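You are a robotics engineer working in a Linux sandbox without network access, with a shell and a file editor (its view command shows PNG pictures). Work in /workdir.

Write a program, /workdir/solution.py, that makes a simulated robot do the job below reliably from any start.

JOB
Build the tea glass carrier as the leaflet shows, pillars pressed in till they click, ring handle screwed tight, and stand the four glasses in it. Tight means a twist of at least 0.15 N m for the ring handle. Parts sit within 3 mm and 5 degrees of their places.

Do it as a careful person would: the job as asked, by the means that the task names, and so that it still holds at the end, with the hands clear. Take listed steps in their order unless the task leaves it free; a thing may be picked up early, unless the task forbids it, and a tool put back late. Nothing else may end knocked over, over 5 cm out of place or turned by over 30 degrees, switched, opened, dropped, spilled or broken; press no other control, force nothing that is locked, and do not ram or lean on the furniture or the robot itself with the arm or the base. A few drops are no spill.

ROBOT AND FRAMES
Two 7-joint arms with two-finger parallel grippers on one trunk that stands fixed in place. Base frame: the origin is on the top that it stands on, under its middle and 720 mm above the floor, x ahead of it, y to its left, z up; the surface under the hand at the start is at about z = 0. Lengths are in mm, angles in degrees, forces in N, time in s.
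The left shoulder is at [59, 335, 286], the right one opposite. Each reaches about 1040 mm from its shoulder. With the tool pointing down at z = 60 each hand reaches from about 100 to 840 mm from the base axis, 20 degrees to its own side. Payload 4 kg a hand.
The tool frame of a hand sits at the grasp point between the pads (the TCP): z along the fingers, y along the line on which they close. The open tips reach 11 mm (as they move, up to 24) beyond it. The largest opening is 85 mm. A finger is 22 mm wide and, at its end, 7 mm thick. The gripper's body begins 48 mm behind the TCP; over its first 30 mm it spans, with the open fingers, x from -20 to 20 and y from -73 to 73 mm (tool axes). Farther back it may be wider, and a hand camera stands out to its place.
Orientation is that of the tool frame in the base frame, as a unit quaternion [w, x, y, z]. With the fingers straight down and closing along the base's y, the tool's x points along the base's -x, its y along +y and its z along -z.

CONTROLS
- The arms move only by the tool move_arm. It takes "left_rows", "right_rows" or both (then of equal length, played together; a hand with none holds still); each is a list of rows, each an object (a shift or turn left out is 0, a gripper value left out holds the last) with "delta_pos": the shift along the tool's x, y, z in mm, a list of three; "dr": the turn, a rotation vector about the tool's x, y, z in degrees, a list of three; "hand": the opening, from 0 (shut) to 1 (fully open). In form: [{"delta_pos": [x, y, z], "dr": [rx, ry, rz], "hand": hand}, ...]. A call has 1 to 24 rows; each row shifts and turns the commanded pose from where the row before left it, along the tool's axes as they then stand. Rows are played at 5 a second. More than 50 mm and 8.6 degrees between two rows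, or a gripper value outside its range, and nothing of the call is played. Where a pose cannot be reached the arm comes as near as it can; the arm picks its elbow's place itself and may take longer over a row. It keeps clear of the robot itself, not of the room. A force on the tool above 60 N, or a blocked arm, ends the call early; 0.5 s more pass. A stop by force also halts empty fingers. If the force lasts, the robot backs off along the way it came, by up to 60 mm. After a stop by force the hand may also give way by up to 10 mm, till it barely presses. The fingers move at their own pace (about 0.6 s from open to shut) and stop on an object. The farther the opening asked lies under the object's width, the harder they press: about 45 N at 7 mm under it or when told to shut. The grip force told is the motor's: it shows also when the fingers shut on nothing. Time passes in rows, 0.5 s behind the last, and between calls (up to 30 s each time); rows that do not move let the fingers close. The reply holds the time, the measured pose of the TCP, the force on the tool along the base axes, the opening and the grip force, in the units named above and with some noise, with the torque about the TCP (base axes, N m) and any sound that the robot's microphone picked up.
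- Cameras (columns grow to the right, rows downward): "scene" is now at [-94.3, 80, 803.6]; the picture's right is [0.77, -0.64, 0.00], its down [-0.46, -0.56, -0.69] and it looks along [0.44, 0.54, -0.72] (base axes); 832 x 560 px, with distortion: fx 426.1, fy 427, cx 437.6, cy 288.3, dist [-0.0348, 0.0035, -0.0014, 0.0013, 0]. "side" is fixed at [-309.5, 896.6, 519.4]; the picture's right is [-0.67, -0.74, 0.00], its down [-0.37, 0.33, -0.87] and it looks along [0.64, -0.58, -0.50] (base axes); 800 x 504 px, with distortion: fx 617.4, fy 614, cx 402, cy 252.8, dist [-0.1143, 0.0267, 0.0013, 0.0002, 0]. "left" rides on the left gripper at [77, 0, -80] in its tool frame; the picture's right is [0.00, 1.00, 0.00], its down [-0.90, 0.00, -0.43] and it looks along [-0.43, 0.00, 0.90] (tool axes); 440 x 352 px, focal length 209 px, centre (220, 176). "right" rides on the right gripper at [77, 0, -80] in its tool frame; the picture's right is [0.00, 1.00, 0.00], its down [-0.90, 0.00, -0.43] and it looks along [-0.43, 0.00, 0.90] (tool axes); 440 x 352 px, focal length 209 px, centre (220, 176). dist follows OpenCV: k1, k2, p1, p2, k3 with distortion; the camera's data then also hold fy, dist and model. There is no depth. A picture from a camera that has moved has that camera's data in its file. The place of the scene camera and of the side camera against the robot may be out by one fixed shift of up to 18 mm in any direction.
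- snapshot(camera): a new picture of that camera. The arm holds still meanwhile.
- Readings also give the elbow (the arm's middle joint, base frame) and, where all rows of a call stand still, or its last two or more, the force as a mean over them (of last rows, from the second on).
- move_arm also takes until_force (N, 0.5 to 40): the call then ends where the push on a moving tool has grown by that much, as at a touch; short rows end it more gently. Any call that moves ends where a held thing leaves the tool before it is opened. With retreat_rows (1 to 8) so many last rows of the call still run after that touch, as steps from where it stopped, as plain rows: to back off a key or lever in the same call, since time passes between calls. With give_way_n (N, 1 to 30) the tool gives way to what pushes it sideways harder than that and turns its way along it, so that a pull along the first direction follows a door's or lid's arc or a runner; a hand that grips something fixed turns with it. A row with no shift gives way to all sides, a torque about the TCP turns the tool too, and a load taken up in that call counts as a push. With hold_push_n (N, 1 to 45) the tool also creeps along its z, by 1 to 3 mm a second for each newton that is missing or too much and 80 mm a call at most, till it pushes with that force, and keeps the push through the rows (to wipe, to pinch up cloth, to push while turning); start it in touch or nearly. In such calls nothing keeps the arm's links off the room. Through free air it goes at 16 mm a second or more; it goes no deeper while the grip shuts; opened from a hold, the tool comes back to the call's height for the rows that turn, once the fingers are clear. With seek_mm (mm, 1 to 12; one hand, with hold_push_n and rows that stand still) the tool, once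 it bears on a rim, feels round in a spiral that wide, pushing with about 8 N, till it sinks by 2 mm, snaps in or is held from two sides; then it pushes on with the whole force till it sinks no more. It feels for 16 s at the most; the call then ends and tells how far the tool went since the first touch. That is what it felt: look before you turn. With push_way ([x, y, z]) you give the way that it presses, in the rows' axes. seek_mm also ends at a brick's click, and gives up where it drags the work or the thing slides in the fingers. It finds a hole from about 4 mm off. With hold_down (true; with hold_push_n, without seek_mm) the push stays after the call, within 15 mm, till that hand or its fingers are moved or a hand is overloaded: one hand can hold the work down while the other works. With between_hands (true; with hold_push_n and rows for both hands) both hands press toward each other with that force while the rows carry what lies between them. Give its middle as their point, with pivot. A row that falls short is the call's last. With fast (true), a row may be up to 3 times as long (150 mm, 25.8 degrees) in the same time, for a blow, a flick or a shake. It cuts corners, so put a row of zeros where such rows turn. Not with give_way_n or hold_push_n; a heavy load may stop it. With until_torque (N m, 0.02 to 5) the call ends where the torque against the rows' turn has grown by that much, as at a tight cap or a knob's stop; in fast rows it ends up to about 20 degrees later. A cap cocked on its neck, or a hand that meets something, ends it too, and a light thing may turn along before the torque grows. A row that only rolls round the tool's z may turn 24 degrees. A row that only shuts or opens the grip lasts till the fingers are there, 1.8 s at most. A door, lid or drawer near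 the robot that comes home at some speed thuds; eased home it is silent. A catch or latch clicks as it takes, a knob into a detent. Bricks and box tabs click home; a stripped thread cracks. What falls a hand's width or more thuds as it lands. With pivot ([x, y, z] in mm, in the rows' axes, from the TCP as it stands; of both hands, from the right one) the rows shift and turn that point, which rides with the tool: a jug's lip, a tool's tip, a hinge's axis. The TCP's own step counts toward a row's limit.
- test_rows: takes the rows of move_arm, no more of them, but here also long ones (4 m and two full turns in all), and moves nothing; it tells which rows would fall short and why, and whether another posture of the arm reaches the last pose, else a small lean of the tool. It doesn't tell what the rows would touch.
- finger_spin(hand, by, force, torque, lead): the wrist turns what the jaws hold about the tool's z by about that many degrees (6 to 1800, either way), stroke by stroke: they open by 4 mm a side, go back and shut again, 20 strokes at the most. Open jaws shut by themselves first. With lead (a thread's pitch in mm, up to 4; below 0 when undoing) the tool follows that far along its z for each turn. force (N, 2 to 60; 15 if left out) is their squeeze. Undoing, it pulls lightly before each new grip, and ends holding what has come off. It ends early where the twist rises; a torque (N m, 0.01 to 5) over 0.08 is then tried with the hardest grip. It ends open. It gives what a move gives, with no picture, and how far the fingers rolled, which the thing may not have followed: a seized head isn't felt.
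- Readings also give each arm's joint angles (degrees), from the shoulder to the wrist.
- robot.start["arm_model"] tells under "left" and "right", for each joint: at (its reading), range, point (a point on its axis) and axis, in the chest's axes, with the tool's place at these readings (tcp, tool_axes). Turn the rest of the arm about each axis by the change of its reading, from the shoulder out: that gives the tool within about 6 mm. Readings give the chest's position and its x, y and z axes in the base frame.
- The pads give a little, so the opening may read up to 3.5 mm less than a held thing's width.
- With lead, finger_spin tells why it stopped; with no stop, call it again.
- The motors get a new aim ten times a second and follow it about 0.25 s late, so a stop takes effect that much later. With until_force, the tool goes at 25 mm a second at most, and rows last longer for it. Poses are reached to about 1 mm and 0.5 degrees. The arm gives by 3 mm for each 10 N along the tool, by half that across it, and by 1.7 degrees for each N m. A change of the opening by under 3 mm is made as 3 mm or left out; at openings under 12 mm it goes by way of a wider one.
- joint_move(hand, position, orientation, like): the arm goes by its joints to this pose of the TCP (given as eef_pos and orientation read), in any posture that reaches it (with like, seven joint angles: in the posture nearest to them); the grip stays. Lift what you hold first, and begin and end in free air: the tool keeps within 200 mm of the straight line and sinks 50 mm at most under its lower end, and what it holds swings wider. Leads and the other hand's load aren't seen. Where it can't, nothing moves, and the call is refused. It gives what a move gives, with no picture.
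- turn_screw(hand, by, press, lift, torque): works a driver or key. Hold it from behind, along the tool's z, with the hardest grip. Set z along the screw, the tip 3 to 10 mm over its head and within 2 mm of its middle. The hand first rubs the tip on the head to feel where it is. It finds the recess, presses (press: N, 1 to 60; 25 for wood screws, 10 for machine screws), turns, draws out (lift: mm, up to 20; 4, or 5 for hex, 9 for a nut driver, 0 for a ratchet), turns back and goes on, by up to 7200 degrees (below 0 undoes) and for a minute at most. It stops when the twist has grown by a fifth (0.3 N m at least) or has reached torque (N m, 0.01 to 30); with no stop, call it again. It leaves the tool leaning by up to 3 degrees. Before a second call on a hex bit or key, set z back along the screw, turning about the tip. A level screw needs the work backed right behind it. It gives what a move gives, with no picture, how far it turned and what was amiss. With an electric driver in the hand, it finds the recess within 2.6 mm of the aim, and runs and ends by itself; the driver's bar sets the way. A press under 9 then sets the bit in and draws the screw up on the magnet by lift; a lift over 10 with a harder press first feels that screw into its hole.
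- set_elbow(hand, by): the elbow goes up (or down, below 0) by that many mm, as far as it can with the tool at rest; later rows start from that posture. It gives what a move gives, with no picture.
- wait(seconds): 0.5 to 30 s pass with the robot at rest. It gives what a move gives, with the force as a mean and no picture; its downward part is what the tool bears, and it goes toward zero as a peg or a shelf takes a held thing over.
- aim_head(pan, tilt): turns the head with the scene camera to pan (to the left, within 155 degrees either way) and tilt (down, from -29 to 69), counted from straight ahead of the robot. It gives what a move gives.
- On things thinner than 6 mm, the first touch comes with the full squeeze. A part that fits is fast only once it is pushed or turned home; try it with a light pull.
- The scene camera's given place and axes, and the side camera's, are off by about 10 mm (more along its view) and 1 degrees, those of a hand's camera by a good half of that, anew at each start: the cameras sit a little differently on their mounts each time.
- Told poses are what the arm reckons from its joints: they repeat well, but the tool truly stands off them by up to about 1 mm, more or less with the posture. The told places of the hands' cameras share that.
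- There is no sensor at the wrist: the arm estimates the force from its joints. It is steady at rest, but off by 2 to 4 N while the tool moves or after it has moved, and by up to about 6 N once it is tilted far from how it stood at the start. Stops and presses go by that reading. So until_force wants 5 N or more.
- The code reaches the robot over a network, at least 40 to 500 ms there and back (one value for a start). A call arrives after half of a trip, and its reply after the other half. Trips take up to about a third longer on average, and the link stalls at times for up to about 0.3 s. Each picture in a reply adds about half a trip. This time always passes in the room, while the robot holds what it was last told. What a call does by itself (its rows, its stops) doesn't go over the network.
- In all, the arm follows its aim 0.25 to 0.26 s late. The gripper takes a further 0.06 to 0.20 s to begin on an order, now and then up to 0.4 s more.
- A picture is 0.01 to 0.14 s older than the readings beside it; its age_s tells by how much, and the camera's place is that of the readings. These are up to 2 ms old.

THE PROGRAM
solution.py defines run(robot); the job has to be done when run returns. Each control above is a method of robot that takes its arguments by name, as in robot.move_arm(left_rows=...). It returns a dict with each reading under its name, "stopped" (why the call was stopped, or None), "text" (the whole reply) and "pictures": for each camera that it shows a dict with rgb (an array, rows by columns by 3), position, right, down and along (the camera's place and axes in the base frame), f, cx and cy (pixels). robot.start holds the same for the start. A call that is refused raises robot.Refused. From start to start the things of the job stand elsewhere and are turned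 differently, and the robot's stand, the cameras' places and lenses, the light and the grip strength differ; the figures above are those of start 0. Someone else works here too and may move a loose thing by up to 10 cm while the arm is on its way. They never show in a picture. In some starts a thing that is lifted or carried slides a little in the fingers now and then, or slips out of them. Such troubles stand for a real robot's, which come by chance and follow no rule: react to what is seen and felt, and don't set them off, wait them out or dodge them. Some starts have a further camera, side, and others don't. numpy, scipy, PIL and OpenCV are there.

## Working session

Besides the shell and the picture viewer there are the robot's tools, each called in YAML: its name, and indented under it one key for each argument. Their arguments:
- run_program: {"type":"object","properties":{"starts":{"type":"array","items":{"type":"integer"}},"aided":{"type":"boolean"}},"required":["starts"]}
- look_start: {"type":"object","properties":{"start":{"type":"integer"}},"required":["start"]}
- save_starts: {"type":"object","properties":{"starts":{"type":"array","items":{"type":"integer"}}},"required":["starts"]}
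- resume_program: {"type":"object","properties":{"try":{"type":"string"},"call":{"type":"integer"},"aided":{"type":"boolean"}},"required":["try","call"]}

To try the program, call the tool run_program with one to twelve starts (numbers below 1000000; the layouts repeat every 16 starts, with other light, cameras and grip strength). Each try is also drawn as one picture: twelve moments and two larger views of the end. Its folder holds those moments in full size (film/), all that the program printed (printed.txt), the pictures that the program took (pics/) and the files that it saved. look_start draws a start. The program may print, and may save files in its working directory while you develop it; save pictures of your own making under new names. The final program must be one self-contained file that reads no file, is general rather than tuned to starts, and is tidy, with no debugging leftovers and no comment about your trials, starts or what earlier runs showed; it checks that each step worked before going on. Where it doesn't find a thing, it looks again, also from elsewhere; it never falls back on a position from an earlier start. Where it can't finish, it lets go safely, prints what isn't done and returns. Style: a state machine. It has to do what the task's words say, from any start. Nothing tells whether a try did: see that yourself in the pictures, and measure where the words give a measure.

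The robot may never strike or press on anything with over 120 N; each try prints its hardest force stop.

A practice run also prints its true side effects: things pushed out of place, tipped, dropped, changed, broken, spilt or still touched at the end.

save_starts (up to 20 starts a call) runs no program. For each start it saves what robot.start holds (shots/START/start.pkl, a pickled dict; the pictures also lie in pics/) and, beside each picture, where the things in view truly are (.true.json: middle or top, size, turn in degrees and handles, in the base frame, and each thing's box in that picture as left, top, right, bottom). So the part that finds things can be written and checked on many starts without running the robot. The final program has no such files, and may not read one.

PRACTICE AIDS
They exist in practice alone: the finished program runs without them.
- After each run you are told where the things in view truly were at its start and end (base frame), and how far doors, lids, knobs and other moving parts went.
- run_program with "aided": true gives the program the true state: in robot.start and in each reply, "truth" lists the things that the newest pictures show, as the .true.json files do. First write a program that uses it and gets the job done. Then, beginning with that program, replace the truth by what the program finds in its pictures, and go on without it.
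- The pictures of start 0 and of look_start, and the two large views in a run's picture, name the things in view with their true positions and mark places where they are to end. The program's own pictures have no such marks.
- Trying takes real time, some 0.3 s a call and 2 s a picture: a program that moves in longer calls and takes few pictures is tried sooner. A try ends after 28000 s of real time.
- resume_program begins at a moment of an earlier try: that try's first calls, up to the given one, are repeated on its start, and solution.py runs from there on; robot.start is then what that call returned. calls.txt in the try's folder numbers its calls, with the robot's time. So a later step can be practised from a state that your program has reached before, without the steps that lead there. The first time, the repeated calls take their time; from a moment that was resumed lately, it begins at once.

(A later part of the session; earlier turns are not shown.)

```bash
cd /workdir && sed -n 560,1200p solution.py
```

```text
    return np.c_[x.ravel(), y.ravel(), np.zeros(x.size)]


def block_points(middle, half, height, spacing):
    """Points on the top and the sides of a block that stands on the level 0."""
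    top = rectangle_points(half, spacing)
    rim = top[~within(top, np.subtract(half, 1))]
    return np.vstack([top] + [rim - drop * UP for drop in np.arange(spacing, height, spacing)]) + [*middle, height]


def within(points, half):
    return (abs(points[..., :2]) < half).all(-1)


def in_discs(points, radius):
    return np.linalg.norm(abs(points[..., :2]) - SEAT_OFFSET, axis=-1) < radius


class Board:
    """Like the base and the plate, it has its origin in the middle of its top."""
    name, measure, size = "board", "light", 235

    @staticmethod
    def pattern(points):
        """Where it shows its colour and where it does not."""
        inside = within(points, BOARD_HALF)
        return inside & ~within(points, np.subtract(BOARD_HALF, 15)), ~inside & within(points, np.add(BOARD_HALF, 15))

    @staticmethod
    def outline(eye):
        return rectangle_edge(BOARD_HALF, 30)


class Base:
    name, measure, size = "base", "light", 84
    skin = np.vstack([rectangle_points((SQUARE, SQUARE), 9)] +
                     [ROD_RADIUS * SIDES + z * UP for z in np.linspace(0, ROD_HEIGHT, 20)])

    @staticmethod
    def pattern(points):
        cork = in_discs(points, CORK_RADIUS)
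        return cork, within(points, SQUARE) & ~cork

    @staticmethod
    def outline(eye):
        corks = [round_edge(SEAT_OFFSET * c, CORK_RADIUS, 28) for c in CORNERS]
        sockets = [round_edge(SOCKET_OFFSET * s, SOCKET_RADIUS, 10) * INWARD for s in SIDES]
        return np.vstack(corks + sockets)


class CoveredBase(Base):
    """The base as it shows through the holes of the plate."""

    @staticmethod
    def outline(eye):
        edges = Base.outline(eye)
        passes = [edges[:, 0] + (eye - edges[:, 0]) * z / eye[2] for z in (PLATE_LEVEL - PLATE_THICKNESS, PLATE_LEVEL)]
        return edges[np.all([in_discs(p, BIG_HOLE_RADIUS - 3) | ~within(p, SQUARE + 3) for p in passes], axis=0)]


class Plate:
    name, measure, size, radius, least_score = "plate", "teal", 84, SQUARE, 0.33
    skin = np.vstack([[p for p in rectangle_points((SQUARE, SQUARE), 9) if not in_discs(p, BIG_HOLE_RADIUS)],
                      rectangle_edge((SQUARE, SQUARE), 10)[:, 0] - PLATE_THICKNESS * UP])

    @staticmethod
    def pattern(points):
        body = within(points, SQUARE) & ~in_discs(points, BIG_HOLE_RADIUS)
        return body, ~body & within(points, SQUARE + 9)

    @staticmethod
    def outline(eye):
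        edges = np.vstack([round_edge(SEAT_OFFSET * c, BIG_HOLE_RADIUS, 28) * INWARD for c in CORNERS] +
                          [rectangle_edge((SQUARE, SQUARE), 12)])
        wall_shows = ((eye - edges[:, 0]) * edges[:, 2]).sum(1) > 0
        edges[wall_shows, 0, 2] -= PLATE_THICKNESS
        return edges


class Turned:
    """A part made of cones (low z, low radius, high z, high radius), with its origin at mid-length."""

    def __init__(self, name, measure, cones, tilts):
        self.name, self.measure, self.cones = name, measure, cones
        self.tilts = tilts          # at rest, the likeliest group first
        self.least_score = 0.33 if measure == "clear" else 0.2
        self.half = -cones[0][0]
        self.radius = max(max(r0, r1) for _, r0, _, r1 in cones)

    def pieces(self, eye):
        for z0, r0, z1, r1 in self.cones:
            slope, bearing = (r1 - r0) / (z1 - z0), heading(eye)
            limit = (r0 + slope * (eye[2] - z0)) / max(norm(eye[:2]), 1e-6)
            for z, r, end_shows in ((z0, r0, eye[2] < z0), (z1, r1, eye[2] > z1)):
                edge = round_edge(z * UP, r, int(10 + r))
                side_shows = edge[:, 2] @ spin(bearing)[:, 0] > limit
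                edge[:, 2] += (z - (z0 + z1) / 2) / (z1 - z0) * UP * side_shows[:, None]
                yield edge if self.measure == "clear" and z == z1 else edge[side_shows != end_shows]
            for sign in (-1, 1) if abs(limit) < 1 else ():
                out = spin(bearing + sign * np.degrees(np.arccos(limit)))[:, 0]
                length = (z1 - z0) * np.sqrt(1 - unit(eye)[2] ** 2)
                yield straight_edge(r0 * out + z0 * UP, r1 * out + z1 * UP, out, int(length / 5 + 1))

    def contains(self, points, margin=0.4):
        r, z = np.hypot(points[..., 0], points[..., 1]), points[..., 2]
        return np.any([(abs(2 * z - z0 - z1) < z1 - z0 - margin) & (r < np.interp(z, (z0, z1), (r0, r1)) - margin)
                       for z0, r0, z1, r1 in self.cones], axis=0)

    def outline(self, eye):
        edges = np.vstack(list(self.pieces(eye)))
        if self.measure == "clear":
            return edges
        rays = edges[:, :1] + np.linspace(-60, 60, 49)[:, None] * unit(edges[:, :1] - eye)
        return edges[~self.contains(rays).any(1)]

    @cached_property
    def skin(self):
        """Points that cover the surface."""
        return np.vstack([r * circle(int(6 + r / 2)) + z * UP for z0, r0, z1, r1 in self.cones
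                          for z, r in np.linspace((z0, r0), (z1, r1), int((z1 - z0) / 9 + 2))])

    def resting(self, tilt, bearing):
        """Its pose when it rests on the origin, with its top tilted toward the bearing."""
        pose = Pose(R=spin(bearing) @ rotation([0, tilt, 0]))
        return pose.raised(-pose(self.skin)[:, 2].min())

    def rests(self, tilts):
        return [self.resting(tilt, bearing) for tilt in tilts
                for bearing in range(0, 360 if tilt % 180 else 180 if self is HANDLE else 1, 15)]


class Handle(Turned):
    """The hub with the ring on top of it, in its yz plane."""

    RING_Z, RING_RADIUS, WIRE_RADIUS = 6.5, 19.0, 3.3

    def wire(self, count):
        radial = circle(count)[:, [2, 0, 1]]
        return self.RING_Z * UP + self.RING_RADIUS * radial, np.cross([1, 0, 0], radial)

    def pieces(self, eye):
        yield from super().pieces(eye)
        middle, along = self.wire(28)
        across = unit(np.cross(along, middle - eye))
        for out in (across, -across):
            yield np.stack([middle + self.WIRE_RADIUS * out, along, out], axis=1)

    def contains(self, points, margin=0.4):
        off_ring = np.hypot(points[..., 1], points[..., 2] - self.RING_Z) - self.RING_RADIUS
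        return super().contains(points, margin) | (np.hypot(off_ring, points[..., 0]) < self.WIRE_RADIUS - margin)

    @cached_property
    def skin(self):
        middle, _ = self.wire(16)
        return np.vstack([Turned.skin.func(self)] + [middle + [x, 0, 0] for x in (-3.5, 3.5)] +
                         [middle + self.WIRE_RADIUS * unit(middle - self.RING_Z * UP)])


class Rim:
    """The rim of a glass, in the glass's frame; it shows as a thin dark line."""
    measure = "clear"

    @staticmethod
    def outline(eye):
        return round_edge((GLASS.half - 1) * UP, GLASS.radius - 0.8, 48)


BOARD, BASE, COVERED_BASE, PLATE, RIM = Board(), Base(), CoveredBase(), Plate(), Rim()
PILLAR = Turned("pillar", "brass", [(-28.5, 3, -26.5, 4.3), (-26.5, 4.3, -19, 4.3), (-19, 7, 22, 7),
                                    (22, 3, 26.5, 3), (26.5, 3, 28.5, 1.3)], [(0,), (90, 68, 112)])
SLEEVE = Turned("sleeve", "red", [(-25, 9, -23, 11), (-23, 11, 23, 11), (23, 11, 25, 9)], [(90, 0)])
HANDLE = Handle("ring handle", "brass", [(-30, 12.5, -14.7, 12.5)], [(103, 91, 0)])
GLASS = Turned("glass", "clear", [(-42.5, 20, 42.5, 27)], [(0,), (85, 45, 180)])
STEPS = [PILLAR] * 4 + [PLATE, SLEEVE, HANDLE] + [GLASS] * 4


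# ---------------------------------------------------------------------------------------------
# Matching shapes to pictures
# ---------------------------------------------------------------------------------------------

Trace = namedtuple("Trace", "points pixels normals expected")
Sighting = namedtuple("Sighting", "pose support seen")
SURE_SCORE = 0.43           # of agreement(); under its least_score a shape is taken not to be there


def seen_outline(view, shape, pose):
    """A shape's outline points, with their pixels and outward unit normals in the picture."""
    edges = shape.outline(pose.inverse()(view.pose.p))
    pixels, along, outward = (view.project(pose(edges[:, 0] + 0.2 * d)) for d in (0, edges[:, 1], edges[:, 2]))
    normals = unit(along - pixels)[:, ::-1] * [1, -1]
    return edges[:, 0], pixels, normals * np.where((normals * (outward - pixels)).sum(1) < 0, -1, 1)[:, None]


def doubled(normals):
    return np.c_[normals[:, 0] ** 2 - normals[:, 1] ** 2, 2 * normals[:, 0] * normals[:, 1]]


def agreement(views, shape, pose, shifts, blur):
    """For each shift of the pose: how well the edges in the pictures run along the shape's outline."""
    total, seen, expected = np.zeros(len(shifts)), 0.0, 1
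    for view in views:
        points, _, normals = seen_outline(view, shape, pose)
        grain = view.sample(view.grain(shape.measure, blur), pose(points) + shifts[:, None])
        total = total + np.einsum("snk,nk->s", grain[..., :2], doubled(normals))
        seen, expected = seen + grain[..., 2].sum(1), expected + len(points)
    return total / (seen + 0.2 * expected)


def agreement_at(views, shape, pose):
    return float(agreement(views, shape, pose, np.zeros((1, 3)), 1.0)[0])


def trace_outline(view, shape, pose, reach):
    """Looks for a shape's outline up to reach pixels to either side of where it is expected."""
    points, pixels, normals = seen_outline(view, shape, pose)
    offsets = np.arange(-reach - 1, reach + 1.01, 0.5)
    across = pixels[:, None] + offsets[:, None] * normals[:, None]
    if shape is RIM:
        profile = sample(view.measure("clear"), across)
        strength, offsets, floor = np.minimum(profile[:, :-8], profile[:, 8:]) - profile[:, 4:-4], offsets[4:-4], 6.0
    elif shape.measure == "clear":
        strength = np.einsum("nok,nk->no", sample(view.grain("clear", 1.0), across)[..., :2], doubled(normals))
        strength, floor = strength * (1 - 0.3 * (offsets / reach) ** 2), 0.25
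    else:
        profile = sample(view.measure(shape.measure), across)
        strength, offsets, floor = profile[:, :-3] - profile[:, 3:], offsets[:-3] + 0.75, 4.0
    best = np.clip(strength.argmax(1), 1, strength.shape[1] - 2)
    before, peak, after = (strength[np.arange(len(best)), best + k] for k in (-1, 0, 1))
    shift = offsets[best] + 0.25 * (after - before) / np.maximum(2 * peak - before - after, 1e-6)
    seen = sample(view.free(), pixels) > 0.99
    found = seen & (peak >= np.maximum(before, after)) & (peak > floor)
    return Trace(points[found], (pixels + shift[:, None] * normals)[found], normals[found], int(seen.sum()))


def fit_outlines(views, shape, place, spread, reaches):
    """Fits the parameters x of the shape's pose place(x, view), from 0 and with about this spread.

    Also returns the share of the visible outline points that were found in place, and their number.
    """
    spread = np.asarray(spread, float)
    x = np.zeros(len(spread))
    for reach in reaches:
        traces = [trace_outline(v, shape, place(x, v), reach) for v in views]

        def misses(x):
            return np.concatenate([((v.project(place(x, v)(t.points)) - t.pixels) * t.normals).sum(1)
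                                   for v, t in zip(views, traces)])

        now = misses(x)
        slopes = np.array([(misses(x + 0.01 * step) - now) / 0.01 for step in np.diag(spread)]).T
        change = np.zeros(len(x))
        for _ in range(6):
            weights = 1 / (1 + ((now + slopes @ change) / max(0.4, reach / 5)) ** 2)
            change = -np.linalg.solve(slopes.T * weights @ slopes + np.eye(len(x)),
                                      slopes.T * weights @ now + x / spread)
        x = x + change * spread
    seen = sum(t.expected for t in traces)
    return x, float((abs(misses(x)) < 1.0).sum() / max(seen, 1)), seen


LEVEL = (6, 6, 0.05, 0.05, 0.05, 4)         # spreads of a part that is known to rest flat at its height
LOOSE = (6, 6, 3, 6, 6, 6)


def fit_pose(views, shape, pose, spread, reaches=(5, 3, 2, 2)):
    x, support, seen = fit_outlines(views, shape, lambda x, view: pose.nudged(x), spread, reaches)
    return Sighting(pose.nudged(x), support, seen)


def calibrate(camera, views, base):
    """Finds the camera's mount from several views of the base, and returns the base's sighting."""
    start = camera.correction

    def place(x, view):
        camera.correction = start.nudged(x[6:])
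        return base.nudged(x[:6])

    spread = (8, 8, 0.1, 0.01, 0.01, 3, 6, 6, 6, 0.8, 0.8, 0.8)
    x, support, seen = fit_outlines(views, BASE, place, spread, (12, 12, 8, 4, 2, 2))
    return Sighting(place(x, None), support, seen)


def spot(view, shape, z):
    """The best match of the board, the base or the plate with its top on the level z: (score, pose)."""
    cell = 5.0 if shape is BOARD else 3.0
    grid = level_grid(view.on_level(view.centre, z), 450, cell, z)
    free, teal = view.sample(view.free(), grid), view.sample(view.mask("teal"), grid)
    light, warm = view.measure("light"), -view.measure("teal")
    image = view.sample({BOARD: np.clip(warm / 20 - 0.5, 0, 1), BASE: light / (light.mean() + 1),
                         PLATE: view.mask("teal")}[shape], grid)
    patch = level_grid((0, 0), cell * round(1.3 * shape.size / cell), cell, 0)

    def mean(values, mask):
        return cv2.filter2D(values * free, -1, mask.astype(np.float32) / mask.sum(), borderType=cv2.BORDER_CONSTANT)

    best = (0.0, Pose())
    for yaw in np.arange(-45, 45, 2.5 if shape is BOARD else 5):
        masks = shape.pattern(patch @ spin(yaw))
        shown = [np.maximum(mean(1, m), 0.01) for m in masks]
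        high, low = (mean(image, m) / s for m, s in zip(masks, shown))
        scatter = sum(mean(image ** 2, m) / s for m, s in zip(masks, shown)) - high ** 2 - low ** 2
        score = (high - low) / np.sqrt(abs(scatter) + (high - low) ** 2 + 0.02) * np.sqrt(np.minimum(*shown))
        if shape is BASE:
            score *= mean(teal, masks[1]) < 0.1
        at = np.unravel_index(score.argmax(), score.shape)
        if score[at] > best[0]:
            best = (float(score[at]), Pose(grid[at], spin(yaw)))
    return best


def leaflet_foot(view, board):
    """How far behind the board's middle the leaflet's white lower edge meets the table."""
    steps = np.arange(BOARD_HALF[0] + 15, BOARD_HALF[0] + 130)
    x, y = np.meshgrid(steps, np.linspace(-190, 190, 40), indexing="ij")
    white = np.median(view.sample(view.rgb.min(2), board(np.dstack([x, y, 0 * x - BOARD_HEIGHT]))), axis=1)
    rise = white[4:] - white[:-4]
    return float(steps[np.argmax(rise > 0.7 * rise.max()) + 2])


def nearest_views(views, point, count=5):
    showing = [v for v in views if v.sees(point + 30 * SIDES).mean() > 0.4]
    return sorted(showing, key=lambda v: norm(v.pose.p - point))[:count]


def shows_colour(views, shape, points):
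    """For each point, the share of the views in which the shape's colour shows near it."""
< truncated lines 327-360 >
...------------------------
# What is known of the scene
# ---------------------------------------------------------------------------------------------

class Thing:
    def __init__(self, shape, pose, score=1.0):
        self.shape, self.pose, self.score = shape, pose, score
        self.moves = 0              # how often the hand has set it down

    @property
    def points(self):
        return self.pose(self.shape.skin)

    @property
    def upright(self):
        return self.pose.tilt < 12 or self.shape is PLATE

    @property
    def upended(self):
        return self.pose.tilt > 168

    @property
    def frame(self):
        """The axes against which grasps are given; a fallen thing's top lies toward their x."""
        if self.upright:
            return self.pose.R
        if self.shape is HANDLE:
            across = self.pose.R[:, 1] * np.sign(self.pose.R[:, 1] @ np.cross(UP, self.pose.axis))
            return np.c_[unit(np.cross(across, UP)), across, unit(np.cross(np.cross(across, UP), across))]
        return spin(heading(self.pose.axis))


def off_seat(glass):
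    """How far a glass in the carrier stands off the middle of its seat, in the base's frame."""
    return (glass.pose.p - SEAT_OFFSET * np.sign(glass.pose.p)) * [1, 1, 0]


class Scene:
    def __init__(self, board, leaflet, base):
        self.board, self.leaflet, self.base = board, leaflet, base
        self.loose = []
        self.mounted = []           # things with their poses in the base's frame
        self.taken = []             # sets of points where the held thing could not be set down

    @property
    def plate(self):
        """The plate, once it is on the carrier."""
        return next((t for t in self.mounted if t.shape is PLATE), None)

    @property
    def glasses(self):
        """The glasses that stand in the carrier."""
        return [t for t in self.mounted if t.shape is GLASS]

    def things(self):
        return (self.loose + [Thing(BASE, self.base)] +
                [Thing(t.shape, self.base * t.pose) for t in self.mounted])

    def floor(self, points):
        """The height of the board or the table under these points."""
        return BOARD_HEIGHT * within(self.board.inverse()(points), BOARD_HALF)

    def level(self, points):
        """The height of whatever a thing would rest on at these points."""
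        local, z = self.board.inverse()(points), self.floor(points)
        for middle, half, height in [RACK] + RAILS:
            z = np.where(within(local - [*middle, 0], half), BOARD_HEIGHT + height, z)
        z = z - PIN_LENGTH * (np.linalg.norm(abs(local[..., :2] - RACK[0]) - RACK_HOLE_OFFSET, axis=-1) < 8)
        for thing in self.things():
            if thing.shape in (BASE, PLATE):
                local = thing.pose.inverse()(points)
                solid = Plate.pattern(local)[0] if thing.shape is PLATE else within(local, SQUARE)
                z = np.where(solid, np.maximum(z, round(thing.pose.p[2])), z)
        return z

    def before_leaflet(self, points):
        """How far these points are in front of the leaflet's face."""
        x, y, z = np.moveaxis(self.board.inverse()(points), -1, 0)
        lean = np.radians(LEAFLET_LEAN)
        front = (self.leaflet - x) * np.cos(lean) + (z + BOARD_HEIGHT) * np.sin(lean)
        return np.maximum(front, abs(y) - LEAFLET_HALF_WIDTH)

    def obstacles(self, without=None):
        leaflet = Pose([self.leaflet, 0, -BOARD_HEIGHT], rotation([0, LEAFLET_LEAN - 90, 0]))
        ledges = np.vstack([rectangle_edge(BOARD_HALF, 70)[:, 0]] +
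                           [block_points(*block, 8) for block in [RACK] + RAILS])
        fixed = [ledges - 1.5 * UP,         # the fingertips may skim over these
                 leaflet(rectangle_points((LEAFLET_LENGTH / 2, LEAFLET_HALF_WIDTH), 11) + [LEAFLET_LENGTH / 2, 0, 0])]
        fixed += [block_points(*block, 17) - BOARD_HEIGHT * UP for block in TEA_THINGS]
        things = [t.points for t in self.things() if t is not without]
        return np.vstack([self.board(np.vstack(fixed))] + things + self.taken)

    def seats(self, shape, step=15):
        """The free places of this part, as poses in the base's frame."""
        places = {PILLAR: SOCKET_OFFSET * SIDES + (PILLAR.half - PIN_LENGTH) * UP, PLATE: [PLATE_LEVEL * UP],
                  SLEEVE: [(PLATE_LEVEL + SLEEVE.half) * UP], HANDLE: [(SLEEVE_LEVEL + HANDLE.half) * UP],
                  GLASS: SEAT_OFFSET * CORNERS + GLASS.half * UP}[shape]
        taken = [t.pose.p for t in self.mounted if t.shape is shape]
        return [Pose(p, spin(yaw)) for p in places if all(norm(p - q) > 20 for q in taken)
                for yaw in range(0, 360, max(step, 90) if shape is PLATE else step)]

    def missing(self, shape):
        """How many things of this shape are not accounted for."""
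        return STEPS.count(shape) - sum(t.shape is shape for t in self.loose + self.mounted)

    def neighbour(self, thing):
        """The nearest loose thing of another kind that crowds this one and has not been moved yet, or None."""
        gaps = {t: cdist(t.points, thing.points).min() for t in self.loose
                if t.shape not in (thing.shape, PLATE) and not t.moves}
        return min((t for t in gaps if gaps[t] < 60), key=gaps.get, default=None)

    def sight(self, views, mark, reaches):
        """Fits the base or the plate, given in the base's frame, past the parts that stand above it."""
        above = [self.base(t.points) for t in self.mounted
                 if t.shape is GLASS or t.shape is not PLATE and t.pose.p[2] > mark.pose.p[2]]
        return fit_pose([v.past(above) for v in views], mark.shape, self.base * mark.pose, LEVEL, reaches)

    def refit_base(self, views):
        """Measures the carrier's place again, by the plate where that is on; returns whether it is there."""
        marks = [Thing(BASE, Pose())] + [Thing(PLATE, Pose(PLATE_LEVEL * UP))] * (not self.seats(PILLAR))
        for mark in [self.plate] if self.plate else marks:
            sighting = self.sight(views, mark, (6, 3, 2))
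            if sighting.support > 0.45:
                self.base = sighting.pose * mark.pose.inverse()
                return True
        return False

    def refit_plate(self, views):
        """Measures where the plate has come to lie within its play on the pillars."""
        base = self.sight(views, Thing(COVERED_BASE, Pose()), (3, 2, 2))
        plate = base.pose.inverse() * self.base * self.plate.pose
        if base.support > 0.7 and base.seen > 30 and norm(plate.p[:2]) < 1.8:
            self.base, self.plate.pose = base.pose, plate

    def locate_base(self, view):
        """Finds the carrier, also where it has been moved; returns whether it did."""
        if self.refit_base([view]):
            return True
        known = self.base
        shape, level = (PLATE, PLATE_LEVEL) if self.plate else (BASE, 0)
        for floor in (BOARD_HEIGHT, 0):
            _, top = spot(view, shape, floor + BASE_HEIGHT + level)
            self.base = Pose(top.p - level * UP, spin(known.yaw + wrapped(4 * (top.yaw - known.yaw)) / 4))
            if self.refit_base([view]):
                return True
        self.base = known
        return False

    def seated(self, views, shape, seats, within_mm=3.0):
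        """The part, in the base's frame, if the pictures show it in one of these seats."""
        near = nearest_views(views, self.base(seats[0].p))
        if not near:
            return None
        seat = max(seats, key=lambda seat: agreement_at(near, shape, self.base * seat))
        pose = self.base * seat
        seen = fit_pose(near, shape, pose, (1, 1, within_mm / 2, 1.5, 1.5, 6)).pose
        shows = rim_shows(near, seen) > 0.33 if shape is GLASS else agreement_at(near, shape, seen) > 0.2
        if shows and norm(seen.p - pose.p) < within_mm and seen.tilt < 5:
            return Thing(shape, Pose(seat.p, spin(seen.yaw - self.base.yaw)))
        return None

    def review(self, views):
        """Strikes off the glasses that the pictures no longer show in the carrier, and measures the others."""
        self.mounted = [t for t in self.mounted if t.shape is not GLASS or self.seated(views, GLASS, [t.pose])]
        for glass in self.glasses:
            rim = fit_pose(views, RIM, self.base * glass.pose, LEVEL, (6, 4, 3, 3))
            if rim.support > 0.35:
                glass.pose = self.base.inverse() * rim.pose

    def mimics_glass(self, thing):
        """Whether what was taken for a loose glass is one of the tea things, or a hole in the plate."""
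        local = self.board.inverse()(thing.points)
        plates = [t.pose.inverse()(thing.pose.p) for t in self.things() if t.shape is PLATE]
        return (any(within(local - [*middle, 0], half).mean() > 0.3 for middle, half, _ in TEA_THINGS) or
                (thing.upright or thing.upended) and any(within(place, SQUARE) for place in plates))

    def fits_in(self, thing):
        """Whether a thing could really rest like this."""
        shape, points = thing.shape, thing.points
        on_its_pin = shape is PILLAR and thing.upright
        above = points[:, 2] - self.level(thing.pose.p if on_its_pin else points)
        if np.percentile(above, 8) < -4 or above.min() > 5:
            return False
        if 15 < thing.pose.tilt < 65 and cdist(points[points[:, 2] > thing.pose.p[2]], self.obstacles()).min() > 12:
            return False
        others = self.things()
        if shape is GLASS and self.mimics_glass(thing):
            return False
        if on_its_pin and cdist([thing.pose.p[:2]], self.base(SOCKET_OFFSET * SIDES)[:, :2]).min() < 6:
            return False
        return (self.before_leaflet(points).min() > -7 and
                sum(shape.contains(thing.pose.inverse()(t.points), 2.5).sum() for t in others) < 12 and
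                not any(t.shape is shape and norm(t.pose.p - thing.pose.p) < 1.6 * shape.radius for t in others))

    def find_plate(self, views):
        """Adds the plate to the loose things, however it lies."""
        best = Sighting(None, 0.4, 0)
        most_teal = sorted(views, key=lambda v: -v.mask("teal").sum())
        for view, z in itertools.product(most_teal[:4:3] + views[:1], (22, 70)):
            guess = spot(view, PLATE, z)[1]
            if len(near := nearest_views(views, guess.p, 8)) > 1 and self.before_leaflet(guess.p) > 30:
                sighting = fit_pose(near, PLATE, guess, (10, 10, 15, 10, 10, 6), (14, 10, 6, 4, 3, 2))
                best = max(best, sighting, key=lambda s: s.support)
        if best.pose:
            flat = Pose(best.pose.p, spin(best.pose.yaw))
            flat = flat.at_height(self.level(flat(PLATE.skin)).max() + PLATE_THICKNESS)
            lies_flat = best.pose.tilt < 1.5 and norm(flat.p - best.pose.p) < 2
            self.loose.append(Thing(PLATE, flat if lies_flat else best.pose))

    def search(self, views):
        """Looks in the pictures for all that is not accounted for, first for what shows clearly."""
        if self.missing(PLATE):
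            self.find_plate(views)
        for sure, shape in itertools.product((True, False), (PILLAR, SLEEVE, HANDLE, GLASS)):
            if self.missing(shape):
                self.find(views, shape, SURE_SCORE if sure else shape.least_score)

    def past_lookalikes(self, views, shape):
        """The views, with the known things of this shape's colour blanked out."""
        known = [t.points for t in self.things() if t.shape.measure == shape.measure != "clear"]
        return [v.past(known) for v in views] if known else views

    def find(self, views, shape, least):
        """Adds the missing things of this shape to the loose ones, as far as the pictures bear them out."""
        grid = level_grid(self.board.p, 340, 3.5 if shape is GLASS else 2.5, 0).reshape(-1, 3)
        grid = grid[(self.before_leaflet(grid) > -5) & within(self.board.inverse()(grid), np.add(BOARD_HALF, 130))]
        levels = self.level(grid + np.vstack([0 * UP, shape.half / 2 * SIDES])[:, None])
        candidates = []
        for tilts in shape.tilts:
            guesses, rest = [], self.past_lookalikes(views, shape)
            for level in np.unique(levels):
                places = grid[(levels == level).any(0)] + level * UP
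                if shape is not GLASS:
                    middles = places + shape.half * UP * (0.4 if tilts[0] else 1)
                    places = places[shows_colour(rest, shape, middles) > 0.4]
                if len(places):
                    guesses += best_guesses(rest, shape, shape.rests(tilts), places)
            candidates += self.fit_guesses(rest, shape, guesses)
            bar = least if tilts is shape.tilts[-1] else SURE_SCORE
            for thing in sorted(candidates, key=lambda t: -t.score):
                if self.missing(shape) and thing.score > bar and self.fits_in(thing):
                    near = self.past_lookalikes(nearest_views(views, thing.pose.p), shape)
                    if agreement_at(near, shape, thing.pose) > shape.least_score:
                        self.loose.append(thing)
            if not self.missing(shape):
                break

    def fit_guesses(self, views, shape, guesses):
        """The things that the best of these guesses give when they are fitted to the pictures."""
        tried, fitted = [], []
        for score, pose in sorted(guesses, key=lambda guess: -guess[0]):
            if score < 0.45 * shape.least_score or len(tried) == 10 * self.missing(shape) + 10:
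                break
            if sum(norm(pose.p - p) < 1.5 * shape.radius for p in tried) < 4 and self.before_leaflet(pose.p) > 0:
                tried.append(pose.p)
                near = nearest_views(views, pose.p)
                if len(near) > 1:
                    sighting = fit_pose(near, shape, pose, LEVEL if pose.tilt < 1 else LOOSE)
                    fitted.append(Thing(shape, sighting.pose, agreement_at(near, shape, sighting.pose)))
        return fitted


# ---------------------------------------------------------------------------------------------
# Planning
# ---------------------------------------------------------------------------------------------

FINGERTIPS = slice(0, 4)            # rows of hand_boxes()
NO_WAY = 100.0
FIRST_ROLL = -120.0                 # of the wrist, as the ring handle is set on the rod


def box_gaps(boxes, points):
    """The distance of each box from the nearest of the points."""
    points = points[(points > boxes.min((0, 1)) - 25).all(1) & (points < boxes.max((0, 1)) + 25).all(1)]
    outside = np.maximum(np.maximum(boxes[:, :1] - points, points - boxes[:, 1:]), 0)
    return np.sqrt((outside ** 2).sum(2).min(1, initial=25.0 ** 2))


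def cheapest(options, limit=16.0):
    """The cost and the result of the best of the options (least cost, function for the further cost, result)."""
    best = (NO_WAY, None)
    for least, further, result in sorted(options, key=lambda option: option[0]):
```

```bash
cd /workdir && sed -n 1200,1730p solution.py
```

```text
    for least, further, result in sorted(options, key=lambda option: option[0]):
        if least >= limit - 0.2:
            break
        if (cost := least + further()) < limit:
            limit, best = cost, (cost, result)
    return best


class Space:
    """Rates poses of the hand by how well the arm reaches them and how clear they are."""

    chance = np.random.default_rng(0)

    def __init__(self, arm, scene, variety, without=None):
        self.arm, self.scene = arm, scene
        self.variety = variety          # a random share of each rating, so that a retry goes another way
        self.points = np.vstack([scene.obstacles(without), arm.column])

    def room(self, tool, opening, held=None):
        """The hand's clearance, up to 25; what the fingertips have counts for more than the rest."""
        boxes = hand_boxes(opening)
        if held:
            boxes = np.vstack([boxes, [[held.points.min(0), held.points.max(0)]]])
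        corners = tool(box_corners(boxes))
        gaps = box_gaps(boxes, tool.inverse()(self.points))
        height = (corners[..., 2] - self.scene.floor(corners)).min(1)
        gaps[FINGERTIPS] *= 2.5
        height[FINGERTIPS] *= 20
        return min(gaps.min(), height.min())

    def cost(self, tool, opening):
        strain = self.arm.strain(tool)
        if strain > 1.2 or (room := self.room(tool, opening)) < 3:
            return NO_WAY
        return 1.5 * strain ** 2 + 3 * (max(0.0, 22 - room) / 18) ** 2

    def effort(self, tool):
        aim = self.arm.aim
        return (abs(self.arm.roll(tool) - self.arm.roll(aim)) / 400 + norm(tool.p - aim.p) / 1000 +
                self.variety * self.chance.random())

    def free_spots(self, radius, count=8):
        """Places on the bare board with this much room around them, well apart from each other."""
        spots = self.scene.board(rectangle_points(np.subtract(BOARD_HALF, radius), 12))
        gaps = cdist(spots[:, :2], self.points[self.points[:, 2] > BOARD_HEIGHT + 3, :2]).min(1)
        chosen = []
        for k in np.argsort(-gaps):
            if gaps[k] > radius + 8 and len(chosen) < count and all(norm(spots[k] - s) > 45 for s in chosen):
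                chosen.append(spots[k])
        return chosen


class Grasp(namedtuple("Grasp", "station width depth yaw lean bank play", defaults=[0, 26])):
    """Where a thing is gripped (a point in its frame), its width there, how far from the fingertips
    that point lies on the pads, the hand's yaw against the thing, its lean in the pads' plane, how
    far it is banked round a lying thing, and how much wider than the thing the fingers open."""

    @property
    def opening(self):
        return min(MAX_OPENING, self.width + self.play)

    @property
    def release(self):
        return max(self.opening - 6, self.width + 9)

    def tool(self, thing, scene):
        """The pose of the hand, raised as far as the fingertips need to stay off the ground."""
        R = thing.frame @ rotation([self.bank, 0, 0]) @ tool_orientation(self.yaw) @ rotation([0, self.lean, 0])
        tool = Pose(thing.pose(self.station) - (fingertip(self.width) - self.depth) * R[:, 2], R)
        tips = tool(swept_tips(self.width, self.opening)) + 2 * CORNERS[:, None]
        ground = scene.floor(tips) if thing.shape is PLATE else scene.level(tips)
        rise = max(0.0, (ground + 1.2 - tips[..., 2]).max())
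        level = unit(R[:, 0] * [1, 1, 0])
        shifts = sorted(np.linspace(-rise, rise, 11), key=abs)
        return max((tool.shifted(rise * UP + shift * level) for shift in shifts),
                   key=lambda pose: round(min(6.0, self.bite(thing, pose)), 1))

    def bite(self, thing, tool):
        """How far inside the pads' edges the station lies."""
        x, _, z = tool.inverse()(thing.pose(self.station))
        return min(11 - abs(x), fingertip(self.width) - z)


def mounting_grasps(shape, most_lean=30):
    """Grasps of an upright thing from which it can be put in its place."""
    if shape is PLATE:
        return [Grasp(SEAT_OFFSET * side - 3 * UP, 33.5, 7.0, heading(side) + 180, lean)
                for side in SIDES for lean in (0, -8, 8, -16, 16)]
    station, width, depth = {PILLAR: (12, 14, 10.5), SLEEVE: (13, 22, 12), HANDLE: (-22, 26, 5.5),
                             GLASS: (32, 54, 12)}[shape]
    yaws, leans = ((90, 270), (0,)) if shape is HANDLE else (range(0, 360, 15), range(-most_lean, most_lean + 1, 10))
    return [Grasp(station * UP, width, depth, yaw, lean) for yaw in yaws for lean in leans]


def righting_grasps(thing):
    """Grasps of a fallen thing that come from its top's side, so that it can be stood up."""
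    station, width, depth = {PILLAR: (10, 14, 8), SLEEVE: (10, 22, 10), HANDLE: (Handle.RING_Z, 45, 8),
                             GLASS: (14, 50, 14)}[thing.shape]
    return [Grasp(station * UP, width, depth, yaw, sign * lean) for yaw, sign in ((0, 1), (180, -1))
            for lean in range(-10, 56, 5) if 20 <= thing.pose.tilt - lean <= 65]


def shifting_grasps(thing):
    """Grasps of a fallen thing by which it can be laid down somewhere better."""
    station, width, depth = {PILLAR: (0, 14, 8), SLEEVE: (0, 22, 12), HANDLE: (-26, 26, 10),
                             GLASS: (0, 48, 14)}[thing.shape]
    ways = [(yaw, 0) for yaw in range(0, 360, 10)] if thing.upended else itertools.product((0, 180), range(-28, 29, 7))
    return [Grasp(station * UP, width, depth, yaw, lean, bank, 18) for yaw, bank in ways for lean in range(-50, 51, 10)]


def tight_grasps(thing):
    """More such grasps, for where there is little room: barely open, off the middle, or end to end."""
    shape = thing.shape
    stations = {PILLAR: ((-12, 14), (0, 14), (14, 14)), SLEEVE: ((-14, 22), (0, 22), (14, 22)),
                HANDLE: ((-28, 26), (-21, 26), (Handle.RING_Z, 45)), GLASS: ((-22, 44), (0, 48), (20, 51))}[shape]
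    grasps = [Grasp(station * UP, width, 14 if shape is GLASS else 8, yaw, lean, bank, 10)
              for station, width in stations for yaw in (0, 180) for lean in range(-45, 46, 15)
              for bank in range(-30, 31, 10) if not (bank and station == Handle.RING_Z)]
    if shape in (PILLAR, SLEEVE) and abs(thing.pose.tilt - 90) < 6:
        grasps += [Grasp(0 * UP, 2 * shape.half, 8, yaw, lean, 0, 12)
                   for yaw in (90, 270) for lean in range(-40, 41, 10)]
    return grasps


def tool_for(pose, hold):
    """The pose of the hand that takes a thing, held like this, to this pose; a lying one may stay rolled."""
    if pose.tilt > 45:
        across = unit(np.cross(hold.axis, UP))
        hold = Pose(hold.p, np.c_[np.cross(across, hold.axis), across, hold.axis])
        pose = Pose(pose.p, spin(heading(pose.axis)) @ rotation([0, pose.tilt, 0]))
    return pose * hold.inverse()


class Kind(Enum):
    MOUNT = "put it in its place"
    STAND = "stand it on its foot"
    LAY = "lay it down where it can be stood up from"


def pick_cost(space, thing, grasp):
    tool = grasp.tool(thing, space.scene)
    bite = grasp.bite(thing, tool)
    if bite < 2.5:
        return NO_WAY
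    return space.cost(tool, grasp.opening) + (max(0.0, 6 - bite) / 2.5) ** 2


class Errand:
    """Rates the places to which this thing can be taken."""

    def __init__(self, space, thing, kind):
        shape = thing.shape
        self.space, self.shape, self.kind = space, shape, kind
        self.detour = 6.0 if thing.upended else NO_WAY      # the cost of having to lay it down once more
        if kind is Kind.MOUNT:
            self.goals = [space.scene.base * seat for seat in space.scene.seats(shape)]
        elif shape is PLATE or shape is PILLAR and kind is Kind.STAND:
            self.goals = []
        elif kind is Kind.STAND:
            self.goals = [shape.resting(0, yaw).shifted(spot) for spot in space.free_spots(shape.radius + 12)
                          for yaw in range(0, 360, 20)]
        else:
            self.goals = [shape.resting(shape.tilts[-1][0], yaw).shifted(spot)
                          for spot in space.free_spots(shape.half + 8) for yaw in range(0, 360, 30)]
        self.next_pick = cache(self.next_pick)

    def next_pick(self, goal):
        """The cost of taking the part up again from this goal."""
        thing = Thing(self.shape, goal)
        if self.kind is Kind.MOUNT:
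            return 0.0
        if self.kind is Kind.STAND:
            grasps = [g for g in mounting_grasps(self.shape) if g.lean == 0 and g.yaw % 90 == 0]
        else:
            grasps = [g for g in righting_grasps(thing) if g.lean in (-40, 45, 50)]
        return min(self.detour, *(pick_cost(self.space, thing, grasp) for grasp in grasps))

    def reachable_goal(self, hold, opening):
        """The best goal that the arm can reach from where it is, or None."""
        arm = self.space.arm
        for _ in range(8):
            _, goal = self.best_goal(hold, opening)
            if not goal:
                break
            tool, height = tool_for(goal, hold), max(200, arm.aim.p[2])
            if arm.flipped or arm.can_reach(arm.aim.at_height(height), tool.at_height(height), tool):
                return goal
            self.goals.remove(goal)
        return None

    def best_goal(self, hold, opening):
        """The cost and the pose of the best goal for a part that has the pose hold in the hand."""
        space, options = self.space, []
        leftmost = max((goal.p[1] for goal in self.goals), default=0)

        def further(goal, tool):
            cost = space.cost(tool, opening)
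            return cost if cost >= NO_WAY else cost + self.next_pick(goal)

        for goal in self.goals:
            tool = tool_for(goal, hold)
            least = space.effort(tool) / 2 + min(NO_WAY, space.arm.strain(tool) ** 4)
            if self.shape is HANDLE and self.kind is Kind.MOUNT:
                least += abs(space.arm.roll(tool) - FIRST_ROLL) / 15
            if self.shape is PILLAR and self.kind is Kind.MOUNT:
                least += (leftmost - goal.p[1]) / SOCKET_OFFSET     # the cramped socket beside the glasses goes first
            options.append((least, partial(further, goal, tool), goal))
        return cheapest(options)


def plan(space, thing, due=True):
    """How to grip the thing and what to do with it: (grasp, kind), or None.

    A thing that is hard to get at, or that is not due but in the way, is taken to a better spot.
    """
    if thing.upright:
        direct, detour = (Kind.MOUNT, mounting_grasps(thing.shape)), (Kind.STAND, mounting_grasps(thing.shape, 40))
        last_resort = (Kind.STAND, [grasp._replace(play=10) for grasp in detour[1]])
    else:
        direct = (Kind.MOUNT if thing.shape is PILLAR else Kind.STAND, righting_grasps(thing))
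        detour, last_resort = (Kind.LAY, shifting_grasps(thing)), (Kind.LAY, tight_grasps(thing))
    for (kind, grasps), limit in ((direct, 12 if thing.moves else 7), (detour, 16), (direct, 16), (last_resort, 16)):
        if not due if kind is Kind.MOUNT else thing.moves > 3:
            continue
        errand, options = Errand(Space(space.arm, space.scene, space.variety, thing), thing, kind), []
        for grasp in grasps:
            tool = grasp.tool(thing, space.scene)
            least = pick_cost(space, thing, grasp) + space.effort(tool) + 6 * abs(tool.R[2, 1])
            least += abs(grasp.lean) / 15 if thing.upright or kind is Kind.LAY else 0
            goal = partial(errand.best_goal, tool.inverse() * thing.pose, grasp.opening)
            options.append((least, cache(lambda goal=goal: goal()[0]), grasp))
        for _ in range(16):
            _, grasp = cheapest(options, limit)
            if not grasp:
                break
            tool = grasp.tool(thing, space.scene)
            if space.arm.can_reach(tool.at_height(max(200, space.arm.aim.p[2])), tool):
                return grasp, kind
            options = [option for option in options if option[2] is not grasp]
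    return None


# ---------------------------------------------------------------------------------------------
# Skills of the working hand
# ---------------------------------------------------------------------------------------------

# How far above its seat a part first meets the carrier, and how far above it may rest once it is in.
ENTRY = {PILLAR: (PIN_LENGTH, 4.5), PLATE: (ROD_HEIGHT - PLATE_LEVEL + PLATE_THICKNESS, 2.5),
         SLEEVE: (ROD_HEIGHT - PLATE_LEVEL, 4.0), HANDLE: (ROD_HEIGHT - SLEEVE_LEVEL, 6.8), GLASS: (PLATE_LEVEL, 5.0)}
HOLD_DOWN = 22.0                    # the push, in N, that keeps the carrier from turning with the ring handle
TIGHT = 0.45                        # the twist, in N m, that has to be read; the reading may be 0.3 too high


class Hand:
    SIGHT = unit([-0.33, 0, 1])         # in the tool frame: toward the part of the picture above the fingers

    def __init__(self, arm, camera, scene):
        self.arm, self.camera, self.scene = arm, camera, scene
        self.held = None                # a thing with its pose in the tool frame
        self.grasp = None
        self.firm_hold = None           # that pose, as it was when the thing last moved in the fingers
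        self.down_at_pick = None        # the way it hung then, in the tool frame
        self.variety = 0.0

    def space(self):
        return Space(self.arm, self.scene, self.variety)

    def holds(self):
        return bool(self.held) and self.arm.read("grip_force") > 8 and self.arm.opening > self.grasp.width - 8

    def travel(self, goal, opening=None):
        """Goes up, over and down to the goal, as low as the things on the way allow."""
        arm, space = self.arm, self.space()
        if arm.flipped:
            arm.unwind(self.scene.board([20, 0, 400]))
        here, width = arm.aim, max(opening or 0, arm.opening)
        lowest = max(here.p[2], goal.p[2])
        for height in np.arange(lowest, max(lowest + 1, 340), 15):
            up, down = (arm.skirt(end, height) if self.held else [end.at_height(height)] for end in (here, goal))
            way = up + down[::-1]
            over = [p for p in arm.path(way, 25, 12) if p.p[2] > height - 0.1]
            if max(map(arm.strain, over)) > 1.2 > arm.strain(upright := Pose(
                    over[len(over) // 2].p, tool_orientation(tool_angles(over[len(over) // 2].R)[2]))):
                way.insert(len(up), upright)
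                over = [p for p in arm.path(way, 25, 12) if p.p[2] > height - 0.1]
            if all(space.room(p, width, self.held) > 18 for p in over):
                break
        if norm(up[-1].p - here.p) > 1:
            arm.move(*up, step=30)
        arm.move(*way[len(up):], goal, step=30 if self.held else 45, opening=opening)
        arm.raise_elbow()

    def look(self):
        """A picture in which what the hand holds counts as hiding the scene."""
        view = self.camera.look()
        return view, view.past([view.tool(self.held.points)] if self.held else [])

    def look_at(self, target, distance, count, taken=()):
        """Takes so many pictures of the target, each from a side that the others do not show."""
        views, space = [], self.space()
        for _ in range(count):
            options = []
            for yaw, side, lean in itertools.product(range(0, 360, 30), (-20, 0, 20), (-30, -15, 0, 15, 30, 45)):
                R = tool_orientation(yaw) @ rotation([side, lean, 0])
                sight = R @ self.SIGHT
                tool = Pose(target - distance * sight - R @ CAMERA_PLACE, R)
                novelty = min([angle_between(sight, target - v.pose.p) for v in [*taken, *views]] + [40])
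                least = (40 - novelty) / 15 + max(0.0, angle_between(sight, -UP) - 22) / 10 + space.effort(tool)
                options.append((least, partial(space.cost, tool, MAX_OPENING), tool))
            for _ in range(4):
                _, tool = cheapest(options)
                if tool and self.arm.can_reach(tool):
                    with suppress(OutOfReach):
                        self.travel(tool, MAX_OPENING)
                    views.append(self.camera.look())
                    break
                options = [option for option in options if option[2] is not tool]
        return views

    def refit(self, thing, views):
        """Measures a loose thing again in these pictures; the newest of them has to show it."""
        shape = thing.shape
        if not views:
            raise Setback(f"the {shape.name} cannot be looked at")
        guesses = [thing.pose] + [thing.pose * Pose(R=FINGERS_DOWN)] * (shape is PILLAR and not thing.upright)
        sighting = max((fit_pose(views, shape, guess, LEVEL if guess.tilt < 1 else LOOSE, (7, 4, 3, 2, 2))
                        for guess in guesses), key=lambda s: s.support)
        score = agreement_at(views[-1:], shape, sighting.pose)
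        if score < 0.7 * shape.least_score:
            raise Setback(f"the {shape.name} is not where it was")
        points = sighting.pose(shape.skin)
        thing.pose = sighting.pose.raised(max(0.0, self.scene.floor(points).min() - points[:, 2].min()))

    def pick(self, thing, grasp, views):
        """Comes down on the thing, keeping it in sight, grips it and lifts it."""
        arm, self.grasp = self.arm, grasp

        def hover(height):
            return grasp.tool(thing, self.scene).at_height(thing.points[:, 2].max() + height)

        self.travel(hover(70), MAX_OPENING)
        views = views + [self.camera.look()]
        self.refit(thing, views)
        arm.move(hover(45), hover(27), opening=grasp.opening, step=15)
        self.refit(thing, views + [self.camera.look()])
        arm.settle(hover(27))
        self.take(thing)
        self.scene.loose.remove(thing)
        arm.move(arm.aim.raised(14), step=5)

    def take(self, thing):
        """From just above the thing, goes down round it and shuts the fingers on it."""
        arm, grasp = self.arm, self.grasp
        tool = grasp.tool(thing, self.scene)
        if arm.move(tool, step=5, until_force=9):
            raise Setback(f"the fingers met something on their way to the {thing.shape.name}")
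        arm.settle(tool)
        width = arm.grip(grasp.width - (8 if thing.shape is GLASS else 12))
        if not -4.5 < width - grasp.width < 3 or arm.read("grip_force") < 10:
            raise Setback(f"the fingers did not close on the {thing.shape.name}")
        hold = arm.pose.inverse() * thing.pose
        if thing.shape is not PLATE and abs(hold.axis[1]) < 0.7:
            hold = hold.nudged(np.r_[0, 0, 0, swing(hold.axis, hold.axis * [1, 0, 1])])
        self.held = Thing(thing.shape, hold.shifted([0, -hold(grasp.station)[1], 0]))
        self.firm_hold, self.down_at_pick = self.held.pose, -UP @ tool.R

    def nudge(self, thing, shift):
        """Lifts a standing thing a little and sets it down again this far aside."""
        arm, space = self.arm, self.space()
        _, self.grasp = cheapest((abs(grasp.lean) / 15 + space.effort(grasp.tool(thing, self.scene)),
                                  partial(pick_cost, space, thing, grasp), grasp)
                                 for grasp in mounting_grasps(thing.shape))
        if not self.grasp:
            raise Setback(f"the hand finds no way to the {thing.shape.name}")
        above = self.grasp.tool(thing, self.scene).raised(35)
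        self.travel(above.raised(30), self.grasp.opening)
        arm.move(above, step=15)
        arm.settle(above)
        self.take(thing)
        goal = arm.pose.shifted(shift)
        arm.move(goal.raised(4), step=2)
        arm.settle(goal.raised(4), 0.3)
        self.lower(goal)
        self.let_go()
        self.withdraw()

    def refit_held(self, view):
        """Measures how the held thing sits in the fingers, and returns how far that is from what was thought.

        One picture tells little about depth, so the simplest account that fits is taken: the thing has
        not moved, or it has slid straight down or up, or swung between the pads, or moved in any way.
        """
        held, before, pads = self.held, self.held.points, Pose(10 * UP)

        def fit(handicap, spread, reaches, down=0 * UP, start=0.0):
            def hold(x):
                return (pads.nudged(x[:6]) * pads.inverse() * self.firm_hold).shifted((start + x[6]) * down)

            x, support, _ = fit_outlines([view], held.shape, lambda x, _: view.tool * hold(x), (*spread, 2), reaches)
            return agreement_at([view], held.shape, view.tool * hold(x)) + 0.2 * support - handicap, hold(x)

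        near, far, downs = (3, 2, 2), (12, 8, 5, 3, 2, 2), (self.down_at_pick, -UP @ view.tool.R)
        firm = fit(0.0, (0.3, 0.2, 0.2, 0.2, 0.3, 0.2), near)
        slid = [fit(0.08 + abs(start) / 300, (0.3, 0.2, 0.3, 0.2, 1, 0.2), near, down, start)
                for down in downs[:1 + (angle_between(*downs) > 15)] for start in range(-8, 17, 4)]
        swung = fit(0.12, (0.3, 0.2, 0.3, 0.2, 5, 0.2), far)
        moved = fit(0.35, (3, 0.3, 4, 0.3, 4, 0.3), far)
        best = max(firm, *slid, swung, moved, key=lambda rated: rated[0])
        held.pose = best[1]
        if best is not firm:
            self.firm_hold = held.pose
        return np.linalg.norm(held.points - before, axis=1).max()

    def let_go(self, opening=None):
        self.arm.release(opening or self.grasp.release)
        self.held, self.scene.taken = None, []

    def withdraw(self):
        """Lifts the open hand straight out from among the things."""
        self.arm.rise(self.arm.aim.p[2] + 20, step=10)
        self.arm.rise(self.arm.aim.p[2] + 55, step=20)

    def lower(self, tool, force=7):
        """Goes down to this pose or to the first touch, and returns how far short of it the hand is."""
        self.arm.move(tool.raised(-2.5), step=4, until_force=force)
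        return self.arm.pose.p[2] - tool.p[2]

    def ease_in(self, tool, slack):
        """Lowers to this pose, with a light push wherever the part catches; returns whether it got there."""
        arm, clicks = self.arm, self.arm.clicks
        while (short := self.lower(tool)) > slack and arm.clicks == clicks:
            arm.push(11, [{}] * 4)
            before, short = short, arm.pose.p[2] - tool.p[2]
            if short < slack or short > before - 2:
                break
        return short < slack or arm.clicks > clicks

    def set_down(self, pose):
        """Puts the held thing down at this pose.

        An early touch marks the spot as taken. If it comes at the next spot too, it is the hold that is
        not as thought, and the thing is let go where it touches.
        """
        shape, scene = self.held.shape, self.scene
        self.travel(tool_for(pose, self.held.pose).raised(22))
        for _ in range(3):
            moved = self.refit_held(self.camera.look())
            self.arm.move(tool_for(pose, self.held.pose).raised(16))
            if moved < 2:
                break
        if self.lower(tool_for(pose, self.held.pose).raised(-3)) > 12 and not scene.taken:
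            scene.taken = [pose(shape.skin)]
            raise Setback(f"the {shape.name} met something on its way down")
        self.let_go()
        self.withdraw()

    def insert(self, seat):
        """Lines the held part up over its seat, by sight, and lowers it in."""
        shape, arm, scene = self.held.shape, self.arm, self.scene
        entry, slack = ENTRY[shape]

        def tool(height):
            return tool_for(scene.base * seat, self.held.pose).raised(height)

        self.travel(tool(entry + (20 if shape is GLASS else 45)))
        views = []
        for _ in range(5):
            view, beyond = self.look()
            views.append(beyond)
            moved = self.refit_held(view)
            if not scene.refit_base(views):
                raise Setback("the carrier is not where it was")
            if self.space().room(tool(0), self.grasp.release) < 1:
                raise Setback(f"the {shape.name} has slid too far in the fingers")
            arm.move(tool(entry + 8), step=12)
            if len(views) > 1 and moved < 1.2:
                break
        for aside in np.outer((0, 2.5, -2.5), unit(tool(0).R[:, 0] * [1, 1, 0])):
            arm.settle(tool(entry + 4).shifted(aside), 0.3)
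            if self.ease_in(tool(0).shifted(aside), slack):
                if shape is GLASS:      # its hole leaves it some play, so it is set down a second time, finely
                    arm.settle(tool(0).at_height(arm.pose.p[2] + 4), 0.3)
                    self.lower(tool(0))
                return
            arm.move(arm.aim.at_height(max(arm.aim.p[2], tool(entry + 4).p[2]) + 6), step=6)
        raise Setback(f"the {shape.name} does not go in")

    def press(self, depths, since):
        """Pushes down in stages until there has been a click since the given count; returns whether so."""
        arm = self.arm
        for depth in depths:
            if arm.clicks == since:
                arm.move(arm.aim.raised(-depth), step=1.5, until_force=32)
        return arm.clicks > since

    def twist(self, angle, push):
        """Turns what the fingers hold to the right while pushing down; returns whether it has come tight."""
        arm, count = self.arm, int(np.clip(np.ceil(angle / 10), 1, Arm.ROWS_PER_CALL - 3))
        reply = arm.push(push, [{}] * 3 + [{"dr": [0, 0, angle / count]}] * count, until_torque=TIGHT)
        if not reply["stopped"] and arm.read("moment")[2] < 0.7 * TIGHT:
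            return False
        arm.push(push, [{}, {}, {"dr": [0, 0, 7]}, {}, {}])
        return arm.read("moment")[2] > TIGHT


# ---------------------------------------------------------------------------------------------
# The job, as a state machine: each state is a method that returns the next one
# ---------------------------------------------------------------------------------------------

LOOKOUTS = [(420, 290, 400), (420, 140, 400), (380, 450, 400), (330, 250, 440)]
SURVEY = [(110, -130), (-90, -130), (-150, 150), (-20, 150), (130, 150)]        # in the board's frame
WIDER_SURVEY = [(150, 0), (20, -190), (-200, -100), (-220, 60), (-220, 220), (-60, 240), (120, 230), (0, 0)]
SETBACKS_PER_STEP, SETBACKS_IN_ALL = 9, 30
TOLERANCE, WELL_CENTRED = 3.0, 1.5


class Job:
    def __init__(self, robot):
        self.robot = robot
        self.arm = Arm(robot, "left")
        self.camera = Camera(self.arm)
        self.scene = self.hand = None
        self.views = []                 # pictures that still show the scene as it is
        self.target = None              # the thing being worked on
        self.kind = None
        self.setbacks = self.all_setbacks = self.strokes = self.nudges = 0

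    def run(self):
        state = self.make_room
        while state:
            try:
```

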